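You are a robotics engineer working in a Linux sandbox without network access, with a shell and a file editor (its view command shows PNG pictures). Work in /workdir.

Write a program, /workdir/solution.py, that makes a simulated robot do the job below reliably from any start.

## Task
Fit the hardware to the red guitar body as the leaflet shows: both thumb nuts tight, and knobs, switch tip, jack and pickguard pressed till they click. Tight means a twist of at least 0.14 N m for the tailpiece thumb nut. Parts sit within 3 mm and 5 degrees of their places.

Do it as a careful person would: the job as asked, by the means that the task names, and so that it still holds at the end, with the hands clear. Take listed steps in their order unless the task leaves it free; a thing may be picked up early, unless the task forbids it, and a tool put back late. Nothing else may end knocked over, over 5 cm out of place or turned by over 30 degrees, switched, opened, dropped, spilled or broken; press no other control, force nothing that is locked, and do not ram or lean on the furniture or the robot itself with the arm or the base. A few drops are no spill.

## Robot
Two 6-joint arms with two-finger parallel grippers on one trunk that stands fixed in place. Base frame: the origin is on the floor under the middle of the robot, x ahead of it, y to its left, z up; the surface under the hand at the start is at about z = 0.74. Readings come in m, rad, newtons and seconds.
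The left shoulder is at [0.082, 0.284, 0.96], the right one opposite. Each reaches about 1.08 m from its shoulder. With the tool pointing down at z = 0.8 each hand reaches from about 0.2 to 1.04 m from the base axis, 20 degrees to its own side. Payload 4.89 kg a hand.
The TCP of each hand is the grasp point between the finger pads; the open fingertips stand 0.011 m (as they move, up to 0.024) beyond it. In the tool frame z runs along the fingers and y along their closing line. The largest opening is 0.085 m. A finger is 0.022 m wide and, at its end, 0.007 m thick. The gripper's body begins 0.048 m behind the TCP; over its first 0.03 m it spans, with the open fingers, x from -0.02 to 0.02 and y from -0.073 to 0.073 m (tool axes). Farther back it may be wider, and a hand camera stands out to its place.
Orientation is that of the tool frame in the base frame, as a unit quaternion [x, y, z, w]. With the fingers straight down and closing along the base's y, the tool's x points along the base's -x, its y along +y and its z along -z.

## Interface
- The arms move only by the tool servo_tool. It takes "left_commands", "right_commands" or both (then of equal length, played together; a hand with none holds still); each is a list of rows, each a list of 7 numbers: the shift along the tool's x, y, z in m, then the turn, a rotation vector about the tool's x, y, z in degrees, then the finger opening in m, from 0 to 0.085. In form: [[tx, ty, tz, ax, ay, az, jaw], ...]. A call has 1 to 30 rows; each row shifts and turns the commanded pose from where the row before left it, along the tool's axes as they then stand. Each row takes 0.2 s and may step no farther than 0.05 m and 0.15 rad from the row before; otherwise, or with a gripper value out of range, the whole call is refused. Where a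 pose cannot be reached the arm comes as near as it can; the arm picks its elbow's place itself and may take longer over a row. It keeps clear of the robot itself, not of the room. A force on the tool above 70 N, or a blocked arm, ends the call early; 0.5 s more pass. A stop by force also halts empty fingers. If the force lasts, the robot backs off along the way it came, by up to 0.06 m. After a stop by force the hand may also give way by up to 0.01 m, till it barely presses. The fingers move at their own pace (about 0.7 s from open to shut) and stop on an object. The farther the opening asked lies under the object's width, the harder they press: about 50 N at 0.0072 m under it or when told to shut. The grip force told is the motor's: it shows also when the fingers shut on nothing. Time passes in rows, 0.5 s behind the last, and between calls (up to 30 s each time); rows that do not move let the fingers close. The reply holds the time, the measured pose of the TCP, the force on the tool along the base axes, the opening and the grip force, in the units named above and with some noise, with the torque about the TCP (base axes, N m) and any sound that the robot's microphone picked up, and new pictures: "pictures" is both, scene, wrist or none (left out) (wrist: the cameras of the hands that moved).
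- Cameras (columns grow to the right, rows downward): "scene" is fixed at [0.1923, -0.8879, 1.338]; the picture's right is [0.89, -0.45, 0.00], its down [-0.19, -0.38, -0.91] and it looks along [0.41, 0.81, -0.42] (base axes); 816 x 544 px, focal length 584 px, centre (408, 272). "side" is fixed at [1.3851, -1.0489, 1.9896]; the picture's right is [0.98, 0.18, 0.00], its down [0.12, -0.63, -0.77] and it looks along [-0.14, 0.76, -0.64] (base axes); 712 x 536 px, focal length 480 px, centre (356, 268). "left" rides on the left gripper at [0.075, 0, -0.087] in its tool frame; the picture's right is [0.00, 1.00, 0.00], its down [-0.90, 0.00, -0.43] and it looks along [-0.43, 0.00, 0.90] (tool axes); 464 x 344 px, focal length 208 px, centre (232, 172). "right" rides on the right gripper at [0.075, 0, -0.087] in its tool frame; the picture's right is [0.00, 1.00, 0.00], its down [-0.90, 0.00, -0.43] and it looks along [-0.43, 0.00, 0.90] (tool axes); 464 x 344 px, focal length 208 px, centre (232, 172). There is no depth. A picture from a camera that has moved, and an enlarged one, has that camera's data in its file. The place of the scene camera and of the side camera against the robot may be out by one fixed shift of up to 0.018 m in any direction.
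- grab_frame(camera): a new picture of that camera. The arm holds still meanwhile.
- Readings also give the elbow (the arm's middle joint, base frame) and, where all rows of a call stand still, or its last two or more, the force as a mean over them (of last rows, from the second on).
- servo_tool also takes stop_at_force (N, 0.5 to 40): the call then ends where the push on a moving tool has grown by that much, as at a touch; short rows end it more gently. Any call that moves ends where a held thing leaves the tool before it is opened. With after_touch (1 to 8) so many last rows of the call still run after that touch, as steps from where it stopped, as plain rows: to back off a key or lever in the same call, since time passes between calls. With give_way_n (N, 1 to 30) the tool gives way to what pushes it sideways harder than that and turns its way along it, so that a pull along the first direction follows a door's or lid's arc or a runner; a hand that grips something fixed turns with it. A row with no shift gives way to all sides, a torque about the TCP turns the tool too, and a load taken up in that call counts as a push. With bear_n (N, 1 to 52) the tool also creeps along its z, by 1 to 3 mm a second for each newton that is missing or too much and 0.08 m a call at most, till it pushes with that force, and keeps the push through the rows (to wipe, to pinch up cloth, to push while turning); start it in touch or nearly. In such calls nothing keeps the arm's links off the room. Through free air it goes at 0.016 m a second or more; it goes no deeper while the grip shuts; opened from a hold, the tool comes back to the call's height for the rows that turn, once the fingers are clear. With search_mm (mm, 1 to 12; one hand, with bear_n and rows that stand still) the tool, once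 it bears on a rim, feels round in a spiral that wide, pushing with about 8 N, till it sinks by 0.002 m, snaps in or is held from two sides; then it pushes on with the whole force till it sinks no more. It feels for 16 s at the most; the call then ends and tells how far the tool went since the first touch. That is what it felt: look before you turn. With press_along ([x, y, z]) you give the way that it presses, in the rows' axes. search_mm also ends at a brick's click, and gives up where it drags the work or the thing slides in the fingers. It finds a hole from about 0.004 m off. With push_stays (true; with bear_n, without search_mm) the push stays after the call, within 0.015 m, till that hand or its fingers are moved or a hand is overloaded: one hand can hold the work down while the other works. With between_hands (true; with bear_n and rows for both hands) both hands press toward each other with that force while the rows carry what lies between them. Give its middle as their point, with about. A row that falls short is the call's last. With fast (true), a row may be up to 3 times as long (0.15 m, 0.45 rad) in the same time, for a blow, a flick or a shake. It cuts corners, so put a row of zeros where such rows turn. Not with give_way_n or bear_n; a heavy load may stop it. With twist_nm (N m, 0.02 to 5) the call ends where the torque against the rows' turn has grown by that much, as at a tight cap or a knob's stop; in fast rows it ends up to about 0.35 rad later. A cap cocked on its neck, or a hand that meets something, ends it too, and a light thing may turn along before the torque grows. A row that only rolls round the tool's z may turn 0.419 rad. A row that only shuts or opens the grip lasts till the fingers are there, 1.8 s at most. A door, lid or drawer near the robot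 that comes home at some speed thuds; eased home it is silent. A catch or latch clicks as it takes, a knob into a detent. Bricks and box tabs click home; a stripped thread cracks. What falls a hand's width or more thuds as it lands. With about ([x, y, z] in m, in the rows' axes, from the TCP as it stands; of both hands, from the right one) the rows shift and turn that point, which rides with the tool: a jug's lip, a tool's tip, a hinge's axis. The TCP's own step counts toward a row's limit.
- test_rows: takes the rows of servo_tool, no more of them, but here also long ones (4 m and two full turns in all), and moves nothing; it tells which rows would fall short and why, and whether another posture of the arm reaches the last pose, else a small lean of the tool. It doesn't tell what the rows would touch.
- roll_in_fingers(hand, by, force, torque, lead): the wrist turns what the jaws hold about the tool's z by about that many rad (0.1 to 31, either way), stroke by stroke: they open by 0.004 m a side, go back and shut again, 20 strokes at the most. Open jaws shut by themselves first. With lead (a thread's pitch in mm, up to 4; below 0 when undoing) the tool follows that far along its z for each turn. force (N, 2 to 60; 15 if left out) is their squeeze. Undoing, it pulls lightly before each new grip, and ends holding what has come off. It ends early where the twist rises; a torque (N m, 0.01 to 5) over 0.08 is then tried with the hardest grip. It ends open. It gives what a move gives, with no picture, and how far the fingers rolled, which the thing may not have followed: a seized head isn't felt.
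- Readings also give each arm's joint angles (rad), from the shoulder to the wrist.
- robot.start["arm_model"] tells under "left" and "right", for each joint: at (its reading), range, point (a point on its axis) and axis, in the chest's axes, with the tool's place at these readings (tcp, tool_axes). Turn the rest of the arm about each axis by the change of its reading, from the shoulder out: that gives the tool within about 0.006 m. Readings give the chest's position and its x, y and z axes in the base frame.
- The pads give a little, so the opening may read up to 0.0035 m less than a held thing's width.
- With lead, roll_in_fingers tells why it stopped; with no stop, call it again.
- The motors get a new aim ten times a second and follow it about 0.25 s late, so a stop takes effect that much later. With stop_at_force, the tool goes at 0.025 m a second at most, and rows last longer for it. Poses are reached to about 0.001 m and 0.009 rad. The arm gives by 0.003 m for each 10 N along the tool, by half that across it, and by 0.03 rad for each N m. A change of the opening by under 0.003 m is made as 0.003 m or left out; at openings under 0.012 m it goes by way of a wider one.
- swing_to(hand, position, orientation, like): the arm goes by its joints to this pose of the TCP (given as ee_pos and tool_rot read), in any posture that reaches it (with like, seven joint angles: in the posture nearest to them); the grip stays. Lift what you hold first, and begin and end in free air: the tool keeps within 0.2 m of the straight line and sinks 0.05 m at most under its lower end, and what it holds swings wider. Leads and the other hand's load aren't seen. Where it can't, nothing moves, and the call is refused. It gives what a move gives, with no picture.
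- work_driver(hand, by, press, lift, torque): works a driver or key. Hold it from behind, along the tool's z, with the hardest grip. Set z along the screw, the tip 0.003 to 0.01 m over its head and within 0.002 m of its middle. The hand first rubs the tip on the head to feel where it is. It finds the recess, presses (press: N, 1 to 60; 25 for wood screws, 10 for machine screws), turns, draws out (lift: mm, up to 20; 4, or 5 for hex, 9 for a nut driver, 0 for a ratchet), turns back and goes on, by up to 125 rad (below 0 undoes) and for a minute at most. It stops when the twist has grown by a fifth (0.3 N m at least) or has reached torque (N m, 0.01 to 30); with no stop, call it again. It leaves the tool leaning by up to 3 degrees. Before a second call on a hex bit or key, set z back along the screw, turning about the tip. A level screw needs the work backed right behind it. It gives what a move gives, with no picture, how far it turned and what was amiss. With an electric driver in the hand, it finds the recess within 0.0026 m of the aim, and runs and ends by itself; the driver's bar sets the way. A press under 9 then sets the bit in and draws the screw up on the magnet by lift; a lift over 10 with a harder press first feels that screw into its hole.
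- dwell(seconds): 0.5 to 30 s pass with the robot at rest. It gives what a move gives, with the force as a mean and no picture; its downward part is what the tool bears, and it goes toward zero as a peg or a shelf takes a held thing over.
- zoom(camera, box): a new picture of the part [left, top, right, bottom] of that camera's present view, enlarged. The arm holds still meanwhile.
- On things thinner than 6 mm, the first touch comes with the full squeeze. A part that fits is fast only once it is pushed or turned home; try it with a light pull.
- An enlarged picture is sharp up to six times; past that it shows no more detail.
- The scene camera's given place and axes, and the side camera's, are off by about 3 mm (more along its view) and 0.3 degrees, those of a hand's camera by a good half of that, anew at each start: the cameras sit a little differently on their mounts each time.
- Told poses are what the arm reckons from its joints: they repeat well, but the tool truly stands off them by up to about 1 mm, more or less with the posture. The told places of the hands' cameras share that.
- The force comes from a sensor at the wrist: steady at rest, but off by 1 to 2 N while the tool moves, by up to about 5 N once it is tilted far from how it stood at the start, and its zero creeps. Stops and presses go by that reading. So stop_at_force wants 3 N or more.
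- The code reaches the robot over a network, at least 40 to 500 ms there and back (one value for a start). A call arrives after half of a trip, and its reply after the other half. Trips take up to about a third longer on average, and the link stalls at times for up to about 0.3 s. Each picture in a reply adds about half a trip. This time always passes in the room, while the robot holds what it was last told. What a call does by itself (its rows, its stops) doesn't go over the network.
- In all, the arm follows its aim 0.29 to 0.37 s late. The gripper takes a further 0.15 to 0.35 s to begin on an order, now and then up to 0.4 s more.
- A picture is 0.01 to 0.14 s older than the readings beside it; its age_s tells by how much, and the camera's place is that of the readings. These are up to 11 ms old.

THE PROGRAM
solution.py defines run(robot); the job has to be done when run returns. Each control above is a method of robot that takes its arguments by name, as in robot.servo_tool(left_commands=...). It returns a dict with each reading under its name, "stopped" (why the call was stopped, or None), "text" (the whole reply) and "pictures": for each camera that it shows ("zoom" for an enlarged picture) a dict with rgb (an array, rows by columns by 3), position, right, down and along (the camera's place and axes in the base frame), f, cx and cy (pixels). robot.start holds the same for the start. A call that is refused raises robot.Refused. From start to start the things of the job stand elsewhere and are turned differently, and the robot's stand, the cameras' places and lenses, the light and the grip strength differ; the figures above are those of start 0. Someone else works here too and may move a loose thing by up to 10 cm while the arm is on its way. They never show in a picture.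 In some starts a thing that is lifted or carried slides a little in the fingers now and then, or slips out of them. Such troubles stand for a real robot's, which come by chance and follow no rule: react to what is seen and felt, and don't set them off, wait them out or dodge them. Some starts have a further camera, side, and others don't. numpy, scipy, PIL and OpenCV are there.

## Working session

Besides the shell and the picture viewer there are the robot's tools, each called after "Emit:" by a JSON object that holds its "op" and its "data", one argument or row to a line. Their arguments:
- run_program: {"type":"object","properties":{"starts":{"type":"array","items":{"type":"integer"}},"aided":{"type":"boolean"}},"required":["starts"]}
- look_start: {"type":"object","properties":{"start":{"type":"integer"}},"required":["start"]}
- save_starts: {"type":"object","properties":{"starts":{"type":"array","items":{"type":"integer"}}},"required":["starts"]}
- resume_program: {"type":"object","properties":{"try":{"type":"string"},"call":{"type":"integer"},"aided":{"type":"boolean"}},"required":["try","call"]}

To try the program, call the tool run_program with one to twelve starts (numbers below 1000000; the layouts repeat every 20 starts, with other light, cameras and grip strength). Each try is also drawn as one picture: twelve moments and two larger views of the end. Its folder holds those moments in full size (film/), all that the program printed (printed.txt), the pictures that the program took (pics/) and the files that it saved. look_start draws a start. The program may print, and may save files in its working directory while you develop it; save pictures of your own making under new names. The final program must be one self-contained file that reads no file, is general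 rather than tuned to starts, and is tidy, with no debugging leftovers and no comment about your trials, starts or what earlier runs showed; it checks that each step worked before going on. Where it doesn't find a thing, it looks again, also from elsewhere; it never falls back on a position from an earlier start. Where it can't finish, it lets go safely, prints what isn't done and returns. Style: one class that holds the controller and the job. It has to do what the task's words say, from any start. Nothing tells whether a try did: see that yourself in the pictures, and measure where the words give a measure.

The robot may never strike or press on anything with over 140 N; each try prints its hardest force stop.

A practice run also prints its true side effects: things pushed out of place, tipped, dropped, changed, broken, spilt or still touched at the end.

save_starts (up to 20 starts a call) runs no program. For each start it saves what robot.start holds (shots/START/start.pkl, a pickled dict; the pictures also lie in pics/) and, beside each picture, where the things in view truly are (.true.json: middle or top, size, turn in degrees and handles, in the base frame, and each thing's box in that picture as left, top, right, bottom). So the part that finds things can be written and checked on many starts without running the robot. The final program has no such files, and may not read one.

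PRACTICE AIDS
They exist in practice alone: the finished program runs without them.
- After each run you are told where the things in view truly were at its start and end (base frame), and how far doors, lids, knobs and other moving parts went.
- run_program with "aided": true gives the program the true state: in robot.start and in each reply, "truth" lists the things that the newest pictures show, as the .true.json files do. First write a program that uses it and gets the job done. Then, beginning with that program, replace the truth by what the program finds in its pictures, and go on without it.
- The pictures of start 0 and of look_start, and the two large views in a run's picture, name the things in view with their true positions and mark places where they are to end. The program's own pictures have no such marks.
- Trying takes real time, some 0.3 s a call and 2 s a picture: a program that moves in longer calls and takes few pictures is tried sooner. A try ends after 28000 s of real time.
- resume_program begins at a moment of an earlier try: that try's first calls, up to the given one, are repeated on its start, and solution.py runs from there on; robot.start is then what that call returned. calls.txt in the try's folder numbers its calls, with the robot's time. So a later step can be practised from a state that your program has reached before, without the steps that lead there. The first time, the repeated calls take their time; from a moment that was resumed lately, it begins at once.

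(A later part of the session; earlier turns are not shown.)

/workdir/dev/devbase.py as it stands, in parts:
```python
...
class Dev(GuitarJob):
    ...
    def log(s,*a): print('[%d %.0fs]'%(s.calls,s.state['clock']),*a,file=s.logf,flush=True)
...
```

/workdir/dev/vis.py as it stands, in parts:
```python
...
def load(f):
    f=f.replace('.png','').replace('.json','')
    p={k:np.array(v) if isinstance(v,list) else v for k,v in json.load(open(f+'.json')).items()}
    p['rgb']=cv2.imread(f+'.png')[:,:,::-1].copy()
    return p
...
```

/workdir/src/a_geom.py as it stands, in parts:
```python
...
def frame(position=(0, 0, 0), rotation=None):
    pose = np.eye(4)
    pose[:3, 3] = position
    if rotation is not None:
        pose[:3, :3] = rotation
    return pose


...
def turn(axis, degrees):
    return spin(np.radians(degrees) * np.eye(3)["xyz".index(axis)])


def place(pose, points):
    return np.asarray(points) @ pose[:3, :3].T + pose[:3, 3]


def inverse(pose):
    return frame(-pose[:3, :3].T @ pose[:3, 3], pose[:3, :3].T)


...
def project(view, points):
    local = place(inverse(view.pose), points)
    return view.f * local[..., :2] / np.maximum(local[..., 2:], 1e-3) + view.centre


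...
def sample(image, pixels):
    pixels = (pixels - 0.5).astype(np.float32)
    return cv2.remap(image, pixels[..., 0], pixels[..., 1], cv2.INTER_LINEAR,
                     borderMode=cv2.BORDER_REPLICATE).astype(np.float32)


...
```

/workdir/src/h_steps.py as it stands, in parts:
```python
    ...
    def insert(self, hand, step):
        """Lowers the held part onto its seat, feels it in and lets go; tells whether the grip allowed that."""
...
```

View /workdir/view/a.png

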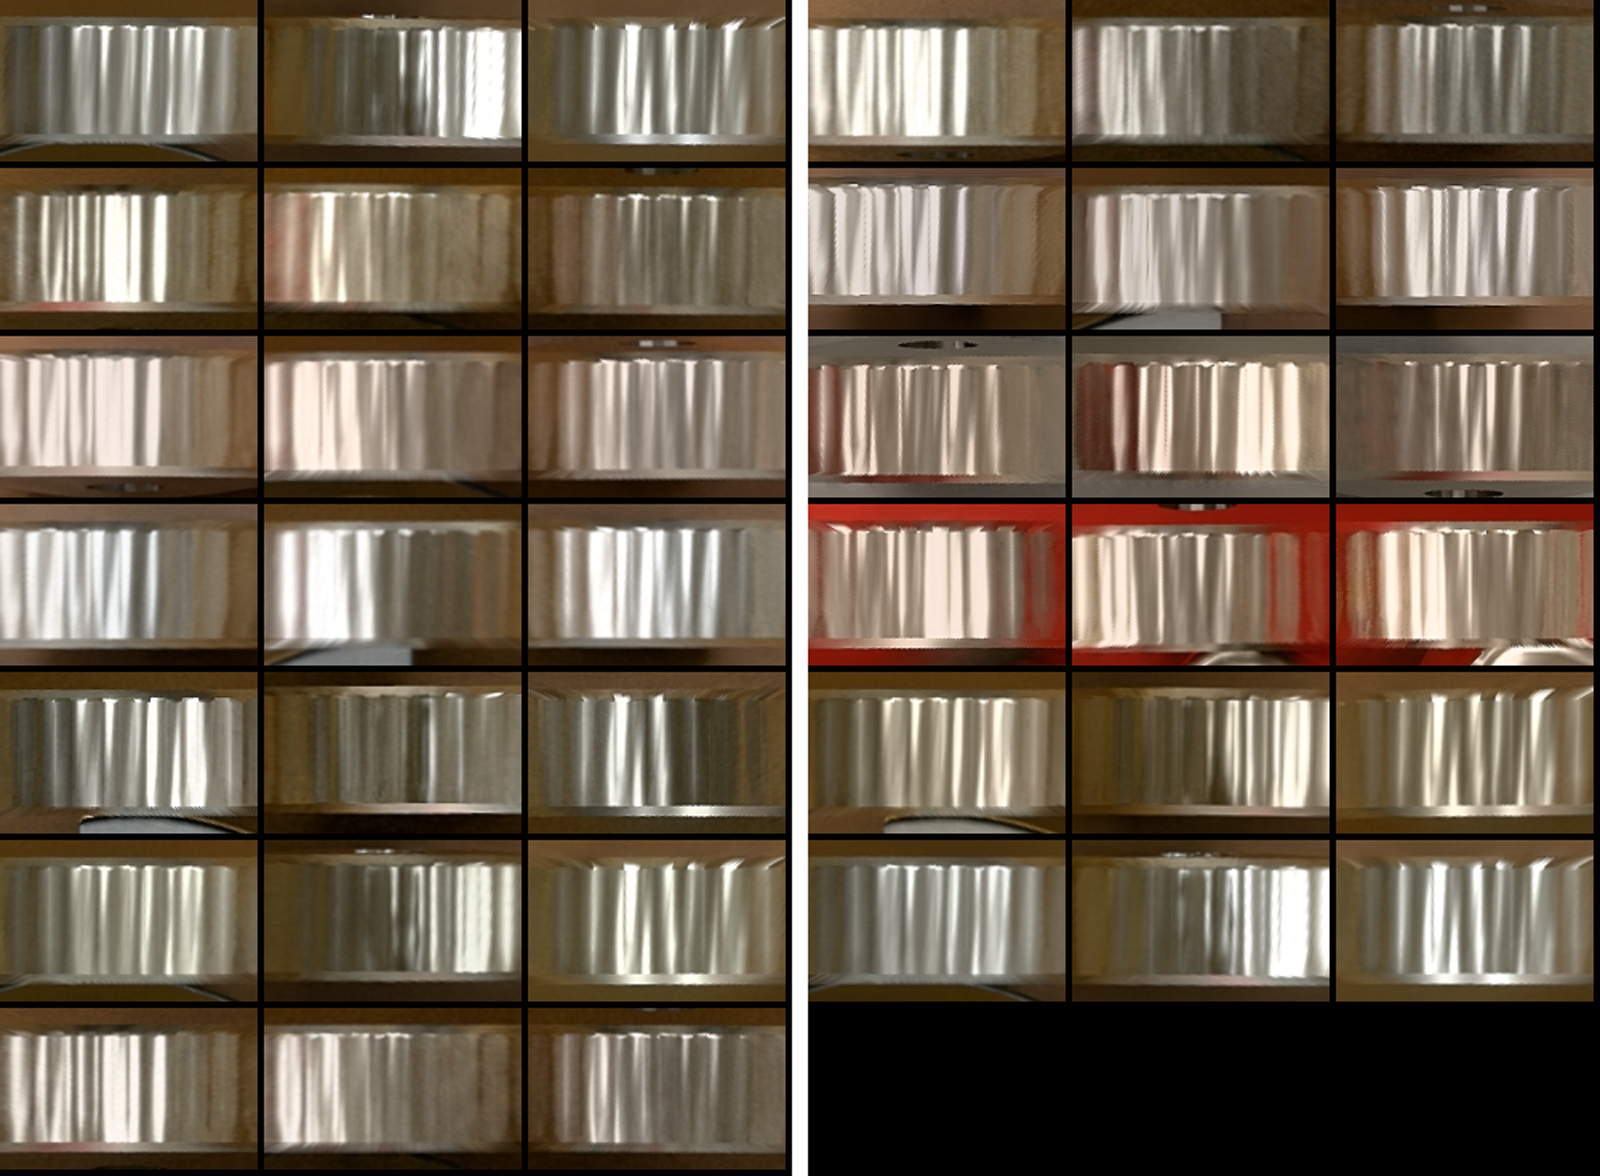

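```bash
cd /workdir && cat > dev/t_rim3.py <<'EOF'
import sys; sys.path.insert(0,'/workdir/dev')
from rep import *
np.set_printoptions(precision=2,suppress=True,linewidth=200)
cases=pickle.load(open('/tmp/rim.pkl','rb'))
def strip(v,pose,z):
    eye=place(inverse(pose),v.pose[:3,3]); mid=np.arctan2(eye[1],eye[0])
    a=mid+np.radians(np.arange(-50,50.1,1)); 
    r=np.interp(np.abs(z),[0,4.75,5.5,7],[10.6,10.6,9.85,9.85])
    pts=np.stack([r[:,None]*np.cos(a),r[:,None]*np.sin(a),z[:,None]+0*a],-1)*MM
    im=cv2.GaussianBlur(v.rgb,(0,0),0.75)
    return np.log(sample(im,project(v,place(pose,pts))).mean(axis=2)+20)
rng=np.random.default_rng(0)
for run,pose,vs in cases:
    views=[SimpleNamespace(**v) for v in vs]; out=[]
    for flip in (np.eye(3),turn('x',180)):
        p=pose@frame(rotation=flip); f=[]
        for v in views:
            S=strip(v,p,np.arange(3.0,5.61,0.15))
            side=S[:4].mean(0); ch=S[13:17].mean(0)
            d=np.diff(S,2,axis=0)[6:13]; hp=d-cv2.blur(d,(15,1))
            over=(S[6:13].max(0)-np.maximum(S[:5].max(0),S[14:].max(0))).clip(0)
            H=S-cv2.blur(S,(15,1)); 
            near=H[8:11].mean(0); far=H[:3].mean(0)
            resid=near-far*(near@far)/(far@far)
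            f.append((ch.mean()-side.mean(),hp.std(),over.mean(),resid.std()))
        out.append(np.array(f))
    d=out[0]-out[1]
    print(run,'chamfer',d[:,0],'%.2f'%d[:,0].mean(),' d2',np.log(out[0][:,1]/out[1][:,1]),' over',d[:,2]*10,' resid',np.log(out[0][:,3]/out[1][:,3]))
EOF
OMP_NUM_THREADS=1 python3 dev/t_rim3.py
```

```text
014_start140 chamfer [-0.15 -0.2  -0.31] -0.22  d2 [1.12 0.48 0.22]  over [0.56 0.07 0.28]  resid [0.34 0.34 0.4 ]
014_start142 chamfer [-0.5   0.21 -0.38] -0.22  d2 [0.39 1.08 1.76]  over [0.02 1.1  1.43]  resid [-0.01  0.71  1.18]
014_start145 chamfer [ 0.18  0.1  -0.25] 0.01  d2 [0.12 0.8  1.22]  over [-0.12  0.56  0.55]  resid [0.16 0.52 0.35]
018_start163 chamfer [-0.22  0.27 -0.06] -0.00  d2 [0.92 0.91 0.93]  over [0.02 0.49 0.18]  resid [0.19 1.75 0.17]
018_start171 chamfer [-0.14  0.18 -0.28] -0.08  d2 [ 1.23  0.58 -0.17]  over [ 0.15 -0.11  0.14]  resid [0.78 0.57 0.28]
023_start200 chamfer [-0.19  0.11 -0.35] -0.14  d2 [1.23 0.65 0.25]  over [ 0.65 -0.27  0.29]  resid [0.64 0.41 0.48]
023_start202 chamfer [-0.49  0.11 -0.22] -0.20  d2 [0.43 0.94 1.35]  over [-0.05  1.01  1.41]  resid [-0.22  0.49  0.48]
023_start205 chamfer [-0.48  0.05 -0.26] -0.23  d2 [0.71 0.92 1.14]  over [0.01 1.14 0.7 ]  resid [0.21 0.74 0.55]
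028_start223 chamfer [1.15 0.02 0.82] 0.66  d2 [-1.01  0.85 -0.33]  over [-0.2   0.69 -0.26]  resid [1.29 0.56 0.67]
028_start227 chamfer [-0.05  0.05  0.07] 0.02  d2 [0.86 1.   1.06]  over [0.46 0.83 0.78]  resid [0.66 0.86 0.77]
028_start227 chamfer [-0.36 -0.27  0.02] -0.20  d2 [0.72 1.33 0.8 ]  over [0.3  0.85 0.81]  resid [0.09 1.09 0.85]
028_start231 chamfer [-0.12 -0.14 -0.26] -0.17  d2 [1.21 0.73 0.05]  over [ 0.59 -0.04  0.24]  resid [ 0.48 -0.14  0.29]
030_start400 chamfer [-0.17 -0.21 -0.3 ] -0.23  d2 [1.21 0.68 0.25]  over [0.59 0.21 0.18]  resid [0.47 0.66 0.29]
```

```bash
cd /workdir && cat > dev/t_rim3.py <<'EOF'
import sys; sys.path.insert(0,'/workdir/dev')
from rep import *
np.set_printoptions(precision=2,suppress=True,linewidth=200)
cases=pickle.load(open('/tmp/rim.pkl','rb'))
def strip(v,pose,z):
    eye=place(inverse(pose),v.pose[:3,3]); mid=np.arctan2(eye[1],eye[0])
    a=mid+np.radians(np.arange(-50,50.1,1)); 
    r=10.6+0*z
    pts=np.stack([r[:,None]*np.cos(a),r[:,None]*np.sin(a),z[:,None]+0*a],-1)*MM
    im=cv2.GaussianBlur(v.rgb,(0,0),0.75)
    return np.log(sample(im,project(v,place(pose,pts))).mean(axis=2)+20)
for run,pose,vs in cases:
    views=[SimpleNamespace(**v) for v in vs]; res=[]
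    for off in (-0.7,0,0.7):
      out=[]
      for flip in (np.eye(3),turn('x',180)):
        p=pose@frame((0,0,off*MM),flip); f=[]
        for v in views:
            S=strip(v,p,np.arange(2.0,6.0,0.15))
            H=S-cv2.blur(S,(15,1))
            d=np.diff(H,2,axis=0).std(axis=1).max()
            far=H[:5].mean(0); R=H-np.outer(H@far,far)/(far@far)
            d1=np.diff(H,1,axis=0); R1=d1-np.outer(d1@far,far)/(far@far)
            f.append((d,R.std(axis=1).max(),R1.std(axis=1).max(),np.diff(R,2,axis=0).std(axis=1).max()))
        out.append(np.array(f))
      res.append(np.log(out[0]/out[1]).mean(axis=0))
    res=np.array(res); print(run,*res.T)
EOF
OMP_NUM_THREADS=1 python3 dev/t_rim3.py
```

```text
014_start140 [0.38 0.46 0.68] [0.73 0.65 0.62] [0.45 0.52 0.57] [0.5  0.65 0.78]
014_start142 [0.69 0.72 0.88] [0.75 0.59 0.53] [0.84 0.67 0.8 ] [0.82 0.82 1.08]
014_start145 [0.3  0.63 0.87] [0.73 0.87 0.82] [0.52 0.79 0.88] [0.27 0.7  1.21]
018_start163 [0.42 0.47 0.65] [0.8  0.59 0.7 ] [0.55 0.58 0.52] [0.45 0.53 0.93]
018_start171 [0.07 0.09 0.46] [0.9  0.82 0.7 ] [0.36 0.31 0.52] [0.16 0.14 0.66]
023_start200 [0.39 0.46 0.67] [0.84 0.6  0.64] [0.61 0.52 0.51] [0.56 0.55 0.82]
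023_start202 [0.62 0.68 0.69] [0.69 0.54 0.49] [0.72 0.61 0.73] [0.68 0.79 1.  ]
023_start205 [0.73 0.77 0.85] [0.72 0.87 0.7 ] [0.57 0.94 0.92] [0.67 0.91 1.15]
028_start223 [-0.5   0.1   0.61] [0.39 0.36 0.55] [-0.14  0.33  0.53] [-0.61  0.1   0.56]
028_start227 [0.62 0.82 0.92] [0.92 0.88 0.82] [0.58 0.72 0.73] [0.62 0.89 1.06]
028_start227 [0.39 0.46 0.71] [0.44 0.55 0.71] [0.46 0.42 0.67] [0.38 0.51 0.87]
028_start231 [0.35 0.18 0.67] [0.52 0.36 0.32] [0.4  0.29 0.43] [0.38 0.27 0.84]
030_start400 [0.4  0.54 0.62] [0.85 0.65 0.55] [0.63 0.56 0.62] [0.44 0.66 0.79]
```

```bash
cd /workdir && for r in $(ls runs | grep -E '^0(1[4-9]|2[0-8])_'); do [ -f runs/$r/log.txt ] || continue; awk -v r=$r '/inspect pickguard/{on=1; n=0; printf "\n%s L%d: %s", r, substr(r,10)%20, substr($0,index($0,"pickguard")+10,48); next} on&&/plan /{sub(/^\[[^]]*\] plan /,""); sub(/in hand.*/,""); printf " | %s",$0; next} on&&/missed|TROUBLE|EXAM/{sub(/^\[[^]]*\]/,""); printf " |%s",substr($0,1,48); if($0~/TROUBLE|EXAM/) on=0}' runs/$r/log.txt | head -6; done 2>/dev/null | grep -v '^$' | cut -c1-250 | head -90
```

```text
014_start140 L0: [ 659.1 -421.5  753.2] tilt 21.4 share 0.78 rati | seat right cost 6.0 lean 20 grip lean 15 width 43.7 spread 58.0  |   missed F [1.5 1.3 0.2] w 58.3 | TROUBLE the fingers missed the pickguard
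014_start140 L0: [ 655.5 -426.3  753.2] tilt 28.1 share 0.87 rati | seat right cost 5.3 lean 28 grip lean 0 width 43.7 spread 58.0  | EXAM pickguard ok share 0.86 aside 0.1 above 0.
014_start142 L2: [ 571.8 -346.1  753.7] tilt 11.0 share 0.84 rati | seat right cost 3.7 lean 11 grip lean 0 width 41.8 spread 56.0  | EXAM pickguard ok share 0.79 aside 0.4 above 1.
014_start145 L5: [ 686.6 -339.7  759.5] tilt 2.4 share 0.80 ratin | seat right cost 5.2 lean 17 grip lean 15 width 43.7 spread 58.0  | EXAM pickguard ok share 0.87 aside 0.2 above 0.
014_start153 L13: [ 599.3 -319.1  759.4] tilt 1.7 share 0.79 ratin | seat right cost 2.9 lean 2 grip lean 0 width 43.7 spread 58.0  | EXAM pickguard ok share 0.77 aside 0.3 above 1.
014_start155 L15: [ 664.9 -392.5  757.6] tilt 31.3 share 0.83 rati | pass right cost 16.5 lean 35 grip lean 90 width 2.5 spread 59.0  | EXAM pickguard ok share 0.85 aside 0.4 above 1.
014_start158 L18: [ 611.2 -293.7  757.5] tilt 30.9 share 0.82 rati | NONE | TROUBLE no way found to get at the pickguard
014_start158 L18: [ 611.2 -293.7  757.6] tilt 31.0 share 0.82 rati | NONE | TROUBLE no way found to get at the pickguard
014_start158 L18: [ 611.1 -293.7  757.2] tilt 30.9 share 0.83 rati | NONE | TROUBLE no way found to get at the pickguard
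014_start158 L18: [ 611.2 -293.7  757.4] tilt 31.0 share 0.80 rati | NONE | TROUBLE no way found to get at the pickguard
014_start158 L18: [ 611.  -293.6  757.5] tilt 31.0 share 0.83 rati | NONE | TROUBLE no way found to get at the pickguard
018_start166 L6: [ 566.4 -141.9  758. ] tilt 31.3 share 0.66 rati | pass right cost 16.3 lean 35 grip lean 90 width 2.5 spread 59.0  | EXAM pickguard ok share 0.77 aside 0.5 above 1.
018_start167 L7: [ 613.4 -270.3  759.9] tilt 1.7 share 0.87 ratin | seat right cost 2.9 lean 2 grip lean 0 width 43.7 spread 58.0  | EXAM pickguard ok share 0.83 aside 0.4 above 1.
018_start171 L11: [ 556.  -251.9  755.1] tilt 12.4 share 0.81 rati | seat right cost 5.2 lean 13 grip lean 15 width 43.7 spread 58.0  | EXAM pickguard ok share 0.86 aside 0.3 above -0
018_start177 L17: [ 706.1 -350.4  758.5] tilt 5.9 share 0.80 ratin | seat right cost 4.0 lean 6 grip lean 0 width 43.7 spread 58.0  | EXAM pickguard ok share 0.76 aside 0.3 above -0
023_start200 L0: [ 659.2 -421.   753.5] tilt 21.4 share 0.81 rati | seat right cost 6.0 lean 20 grip lean 15 width 43.7 spread 58.0  |   missed F [-0.7  0.4  0.1] w 58.4 | TROUBLE the fingers missed the pickguard
023_start200 L0: [ 653.3 -427.8  753.7] tilt 28.6 share 0.80 rati | seat right cost 4.8 lean 29 grip lean 0 width 43.7 spread 58.0  | EXAM pickguard ok share 0.80 aside 0.2 above 1.
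023_start202 L2: [ 573.4 -346.4  754.4] tilt 12.3 share 0.82 rati | seat right cost 3.4 lean 12 grip lean 0 width 43.7 spread 58.0  | EXAM pickguard ok share 0.79 aside 0.4 above 0.
023_start205 L5: [ 686.7 -339.5  759.8] tilt 2.2 share 0.82 ratin | seat right cost 5.2 lean 17 grip lean 15 width 43.7 spread 58.0  | EXAM pickguard ok share 0.88 aside 0.1 above 0.
023_start210 L10: [ 573.1 -286.4  757.3] tilt 31.2 share 0.85 rati | pass right cost 16.1 lean 35 grip lean 90 width 2.5 spread 59.0  | EXAM pickguard ok share 0.84 aside 0.3 above 0.
023_start214 L14: [ 589.2 -275.3  758.3] tilt 30.6 share 0.83 rati | pass right cost 17.6 lean 35 grip lean 90 width 2.5 spread 57.0  |   missed F [-0.2  0.9 -0.8] w 58.4 | TROUBLE the fingers missed the pickguard
023_start214 L14: [ 689.1 -265.   758.4] tilt 30.8 share 0.86 rati | pass right cost 22.5 lean 35 grip lean 90 width 2.5 spread 59.0  | EXAM pickguard ok share 0.83 aside 0.2 above 1.
023_start216 L16: [ 609.7 -244.7  756.2] tilt 50.8 share 0.67 rati | pass right cost 14.8 lean 31 grip lean 90 width 2.5 spread 33.0  | EXAM pickguard ok share 0.86 aside 0.3 above 1.
028_start221 L1: [ 619.1 -418.1  754.1] tilt 19.4 share 0.78 rati | seat right cost 7.6 lean 19 grip lean 0 width 48.2 spread 62.0  | EXAM pickguard ok share 0.77 aside 0.2 above 0.
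028_start223 L3: [ 606.  -356.1  753.1] tilt 34.8 share 0.75 rati | pass right cost 16.1 lean 33 grip lean 90 width 2.5 spread 59.0  | TROUBLE the right hand was stopped: stopped in 
028_start223 L3: [ 649.3 -348.   757.9] tilt 31.7 share 0.75 rati | seat right cost 12.7 lean 22 grip lean 10 width 41.6 spread 56.0  |   missed F [-0.1 -0.5  0.2] w 55.5 shut at 16.7 | TROUBLE the fingers missed the pickguard
028_start223 L3: [ 630.8 -349.6  758.1] tilt 180.0 share 0.85 rat | pass right cost 24.8 lean 0 grip lean 180 width 69.0 spread 77.0 
028_start223 L3: [ 665.1 -207.6  757.8] tilt 30.8 share 0.73 rati | pass right cost 22.4 lean 35 grip lean 90 width 2.5 spread 59.0  | TROUBLE the right hand was stopped: stopped in 
028_start223 L3: [ 675.2 -211.7  774. ] tilt 90.3 share 0.72 rati | pass right cost 20.7 lean 0 grip lean 90 width 2.5 spread 20.0  | EXAM pickguard ok share 0.76 aside 0.4 above 1.
028_start224 L4: [ 551.8 -404.2  749.5] tilt 11.6 share 0.79 rati | seat right cost 11.5 lean 2 grip lean 10 width 43.5 spread 58.0  | EXAM pickguard ok share 0.85 aside 0.4 above 1.
028_start226 L6: [ 567.6 -141.4  757.9] tilt 29.8 share 0.64 rati | pass right cost 16.4 lean 36 grip lean 90 width 2.5 spread 59.0  | EXAM pickguard ok share 0.84 aside 0.1 above 0.
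028_start227 L7: [ 613.4 -269.8  759.1] tilt 1.9 share 0.81 ratin | seat right cost 2.9 lean 2 grip lean 0 width 43.7 spread 58.0 
028_start227 L7: [ 659.8 -216.3  757.6] tilt 31.0 share 0.77 rati | pass right cost 19.5 lean 42 grip lean 90 width 2.5 spread 59.0  | EXAM pickguard ok share 0.83 aside 0.4 above 1.
028_start229 L9: [ 672.5 -335.2  754. ] tilt 8.9 share 0.82 ratin | seat right cost 3.7 lean 9 grip lean 0 width 41.8 spread 56.0  | EXAM pickguard ok share 0.80 aside 0.2 above 1.
028_start231 L11: [ 556.1 -252.3  754.8] tilt 11.8 share 0.80 rati | seat right cost 5.3 lean 12 grip lean 0 width 43.7 spread 58.0  | EXAM pickguard ok share 0.82 aside 0.9 above 0.
028_start232 L12: [ 589.  -377.1  757.7] tilt 30.9 share 0.77 rati | pass right cost 16.1 lean 35 grip lean 90 width 2.5 spread 59.0  | EXAM pickguard ok share 0.76 aside 0.6 above 2.
```

```bash
cd /workdir && grep -n -A14 "inspect pickguard" runs/023_start200/log.txt | cut -c1-260 | head -40; echo; grep -A12 "inspect pickguard" runs/028_start223/log.txt | cut -c1-260 | head -70; cat runs/030_start408/printed.txt | head -20; for s in 403 419; do echo $s; cat runs/030_start$s/printed.txt; done
```

```text
188:[765 1482s] inspect pickguard [ 659.2 -421.   753.5] tilt 21.4 share 0.81 rating 0.59 | truth d [-0.8  1.   0.5] tilt 22
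189-[765 1482s] plan seat right cost 6.0 lean 20 grip lean 15 width 43.7 spread 58.0 in hand [-17.6  -2.4  31.9] [  -0. -165.   -0.] t 0
190-[768 1488s]   last look 0.91
191-[780 1512s]   missed F [-0.7  0.4  0.1] w 58.4
192-[780 1512s] last look 0.91 F [-0.7  0.4  0.1] w 58.4
193-[780 1512s] TROUBLE the fingers missed the pickguard
194:[787 1521s] inspect pickguard [ 653.3 -427.8  753.7] tilt 28.6 share 0.80 rating 0.54 | truth d [-0.7  1.2  0.7] tilt 28
195-[787 1521s] plan seat right cost 4.8 lean 29 grip lean 0 width 43.7 spread 58.0 in hand [20.   2.4 22.4] [-180.   -0.   -0.] t 1
196-[790 1530s]   last look 0.95
197-[802 1550s]   held 0.86 SLID [ 1.8  0.3 -0.8] [-0.4 -0.5 -1.3] w 43.0
198-[809 1560s]   body 0.62 [-0.9 -0.2  0.1] [ 0.  -0.  -0.1]
199-[810 1560s]   held 0.89 SLID [ 1.3 -0.4  0.1] [ 0.2 -0.4 -3.2] w 42.3
200-[817 1570s]   body 0.64 [-0.2 -0.  -0.2] [ 0.  -0.   0.1]
201-[818 1570s]   held 0.89  [ 0.  -0.  -0.2] [ 0.2  0.2 -0. ] w 42.3
202-[822 1577s]     over [-0.2 -0.3 10.8] F [ 0.  -0.1 -0.2] w 42.3
203-[823 1579s]     felt [ 0.  -0.3  8.1] F [ 0.2 -0.2  1.3] w 42.3
204-[824 1581s]     felt [-0.2 -0.3  8.1] F [ 0.2 -0.3  0.5] w 42.3
205-[825 1585s]   > servo_tool the right tool went since the first touch: [0.0, -0.0008, -0.0071] | stopped in row 10 (right hand): it sank and bears again, or is held from two sides
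206-[825 1585s]     searched [-0.3 -1.   1.1] F [ 0.3 -0.4  3. ] w 42.3
207-[828 1590s]     pressed [-0.3 -0.9  1.1] F [ 1.4 -0.9  5.2] w 42.3
208-[833 1599s]     pressed [-0.1 -1.5  0.3] F [ 2.6 -1.   4.6] w 42.3

[1017 1971s] inspect pickguard [ 606.  -356.1  753.1] tilt 34.8 share 0.75 rating 0.49 | truth d [-1.   0.9  0.1] tilt 35
[1017 1971s] plan pass right cost 16.1 lean 33 grip lean 90 width 2.5 spread 59.0 in hand [20.   6.8 33.9] [  -0.   127.3 -127.3] t 18
[1020 1995s]   last look 0.70
[1031 2018s]   held 0.00  [0. 0. 0.] [0. 0. 0.] w 2.7
[1032 2021s]   > servo_tool stopped in row 11 (right hand): the held thing left the tool
[1032 2021s] TROUBLE the right hand was stopped: stopped in row 11 (right hand): the held thing left the tool; the commanded pose is now the measured one
[1061 2041s] SURVEY ['right'] 17s pickguard [ 649. -348.  758.] t31 0.69/0.45 | plugs 7 | missing []
[1067 2066s] inspect pickguard [ 649.3 -348.   757.9] tilt 31.7 share 0.75 rating 0.48 | truth d [-0.7  1.   0.9] tilt 32
[1067 2066s] plan seat right cost 12.7 lean 22 grip lean 10 width 41.6 spread 56.0 in hand [28.   2.2 24.6] [-170.   -0.   -0.] t 0
[1070 2076s]   last look 0.93
[1082 2101s]   missed F [-0.1 -0.5  0.2] w 55.5 shut at 16.7
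[1082 2101s] last look 0.93 F [-0.1 -0.5  0.2] w 55.5
[1082 2101s] TROUBLE the fingers missed the pickguard
[1095 2120s] inspect pickguard [ 630.8 -349.6  758.1] tilt 180.0 share 0.85 rating 0.47 | truth d [-0.2  0.4  1.1] tilt 180
[1095 2120s] plan pass right cost 24.8 lean 0 grip lean 180 width 69.0 spread 77.0 in hand [ 0.   0.  11.8] [  0.   0. -90.] t 6
[1098 2137s]   last look 0.76
[1110 2160s]   held 0.76  [-0.2  0.  -0.1] [-0.5 -0.3 -0.4] w 69.9
[1113 2167s]   held 0.69  [ 0.1 -0.   0.1] [-0.3  0.2 -0.2] w 69.9
[1129 2197s]   offered 0.81 [-1.2  1.4 -0.4] [0.1 0.8 0.3] at [ 734.6 -359.3  832.1] taker in hand [ 9.4  2.4 36.8] [-166.3   -0.   -68.9] leans 67 67
[1129 2197s]   last look 0.25
[1140 2221s]     let go F [ 0.7 -1.7  2. ] w 69.9 sprang [ 0.   0.  -0.1]
[1144 2228s]   held 0.71 SLID [1.1 1.  0.7] [0.5 0.6 0.5] w 41.0
[1152 2249s]   held 0.89  [0.  0.2 0.3] [-0.3 -0.  -0.4] w 41.0
[1155 2256s]     let go F [3.  2.5 0.3] w 41.0 sprang [ 0.  -0.1  0.1]
[1156 2258s] set down [ 663.8 -210.6  757.8] tilt 0 lean 45
[1164 2278s] inspect pickguard [ 665.1 -207.6  757.8] tilt 30.8 share 0.73 rating 0.49 | truth d [-0.9 -0.6  0.8] tilt 31
[1164 2278s] plan pass right cost 22.4 lean 35 grip lean 90 width 2.5 spread 59.0 in hand [20.  -6.7 33.1] [   0.  -127.3 -127.3] t 12
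[1167 2296s]   last look 0.82
[1178 2318s]   held 0.00  [0. 0. 0.] [0. 0. 0.] w 3.0
[1179 2320s]   > servo_tool stopped in row 5 (right hand): the held thing left the tool
[1179 2320s] TROUBLE the right hand was stopped: stopped in row 5 (right hand): the held thing left the tool; the commanded pose is now the measured one
[1208 2336s] SURVEY ['right'] 27s pickguard [ 674. -211.  774.] t91 0.74/0.37 | plugs 7 | missing []
[1214 2371s] inspect pickguard [ 675.2 -211.7  774. ] tilt 90.3 share 0.72 rating 0.32 | truth d [-0.8  0.3  1. ] tilt 90
[1214 2371s] plan pass right cost 20.7 lean 0 grip lean 90 width 2.5 spread 20.0 in hand [20.  -6.7 33.1] [   0.  -127.3 -127.3] t 10
[1217 2387s]   last look 0.82
[1228 2410s]   held 0.00  [0. 0. 0.] [0. 0. 0.] w 2.7
[1229 2412s]   held 0.00  [0. 0. 0.] [0. 0. 0.] w 2.7
[1245 2441s]   offered 0.77 [ 1.7 -0.2  0.5] [0.1 0.4 0.8] at [ 694.5 -211.   829.8] taker in hand [-28.   -3.4  20.7] [  -0. -180.   -0.] leans 45 45
[1245 2441s]   last look 0.13
[1256 2464s]     let go F [ 0.5 -2.7  2.7] w 2.7 sprang [ 0.1  0.1 -1. ]
[1260 2471s]   held 0.73 SLID [-0.4 -0.4  0.8] [ 0.3 -0.3 -0. ] w 41.0
[1267 2483s]   body 0.86 [ 0.1 -1.7  0.5] [ 0.  -0.   0.3]
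[1268 2483s]   held 0.80  [ 0.   0.1 -0. ] [ 0.  -0.1 -0. ] w 41.0
[1272 2491s]     over [ 0.1 -0.2 10.8] F [1.5 1.  0.5] w 41.0
[1273 2494s]     felt [0.  0.3 7.2] F [1.6 0.5 1.2] w 41.0
Trying again: the switch tip is no longer where it was.
Trying again: the switch tip is not where it was expected.
Trying again: the fingers missed the pickguard.
Trying again: the fingers missed the pickguard.
Trying again: the pickguard is not where it was expected.
Trying again: no pickguard is in sight.
Trying again: no pickguard is in sight.
Trying again: the pickguard is not on its seat.
Trying again: no pickguard is in sight.
Trying again: the pickguard is not where it was expected.
Trying again: the pickguard is not where it was expected.
Trying again: no pickguard is in sight.
Trying again: the pickguard is not on its seat.
Trying again: no pickguard is in sight.
Trying again: no pickguard is in sight.
Trying again: no pickguard is in sight.
Trying again: the pickguard is not on its seat.
Trying again: the pickguard is not where it was expected.
Trying again: the pickguard is not where it was expected.
Trying again: no pickguard is in sight.
403
Trying again: the left hand was stopped: stopped in row 4 (left hand): the held thing left the tool; the commanded pose is now the measured one.
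Trying again: the right hand cannot reach its goal.
Trying again: the control plate does not sit right.
Trying again: the fingers missed the pickguard.
All the hardware is fitted.
419
Trying again: the left hand was stopped: stopped in row 4 (left hand): the held thing left the tool; the commanded pose is now the measured one.
Trying again: the knob is no longer where it was.
Trying again: the knob is not where it was expected.
Trying again: the fingers missed the pickguard.
All the hardware is fitted.
```

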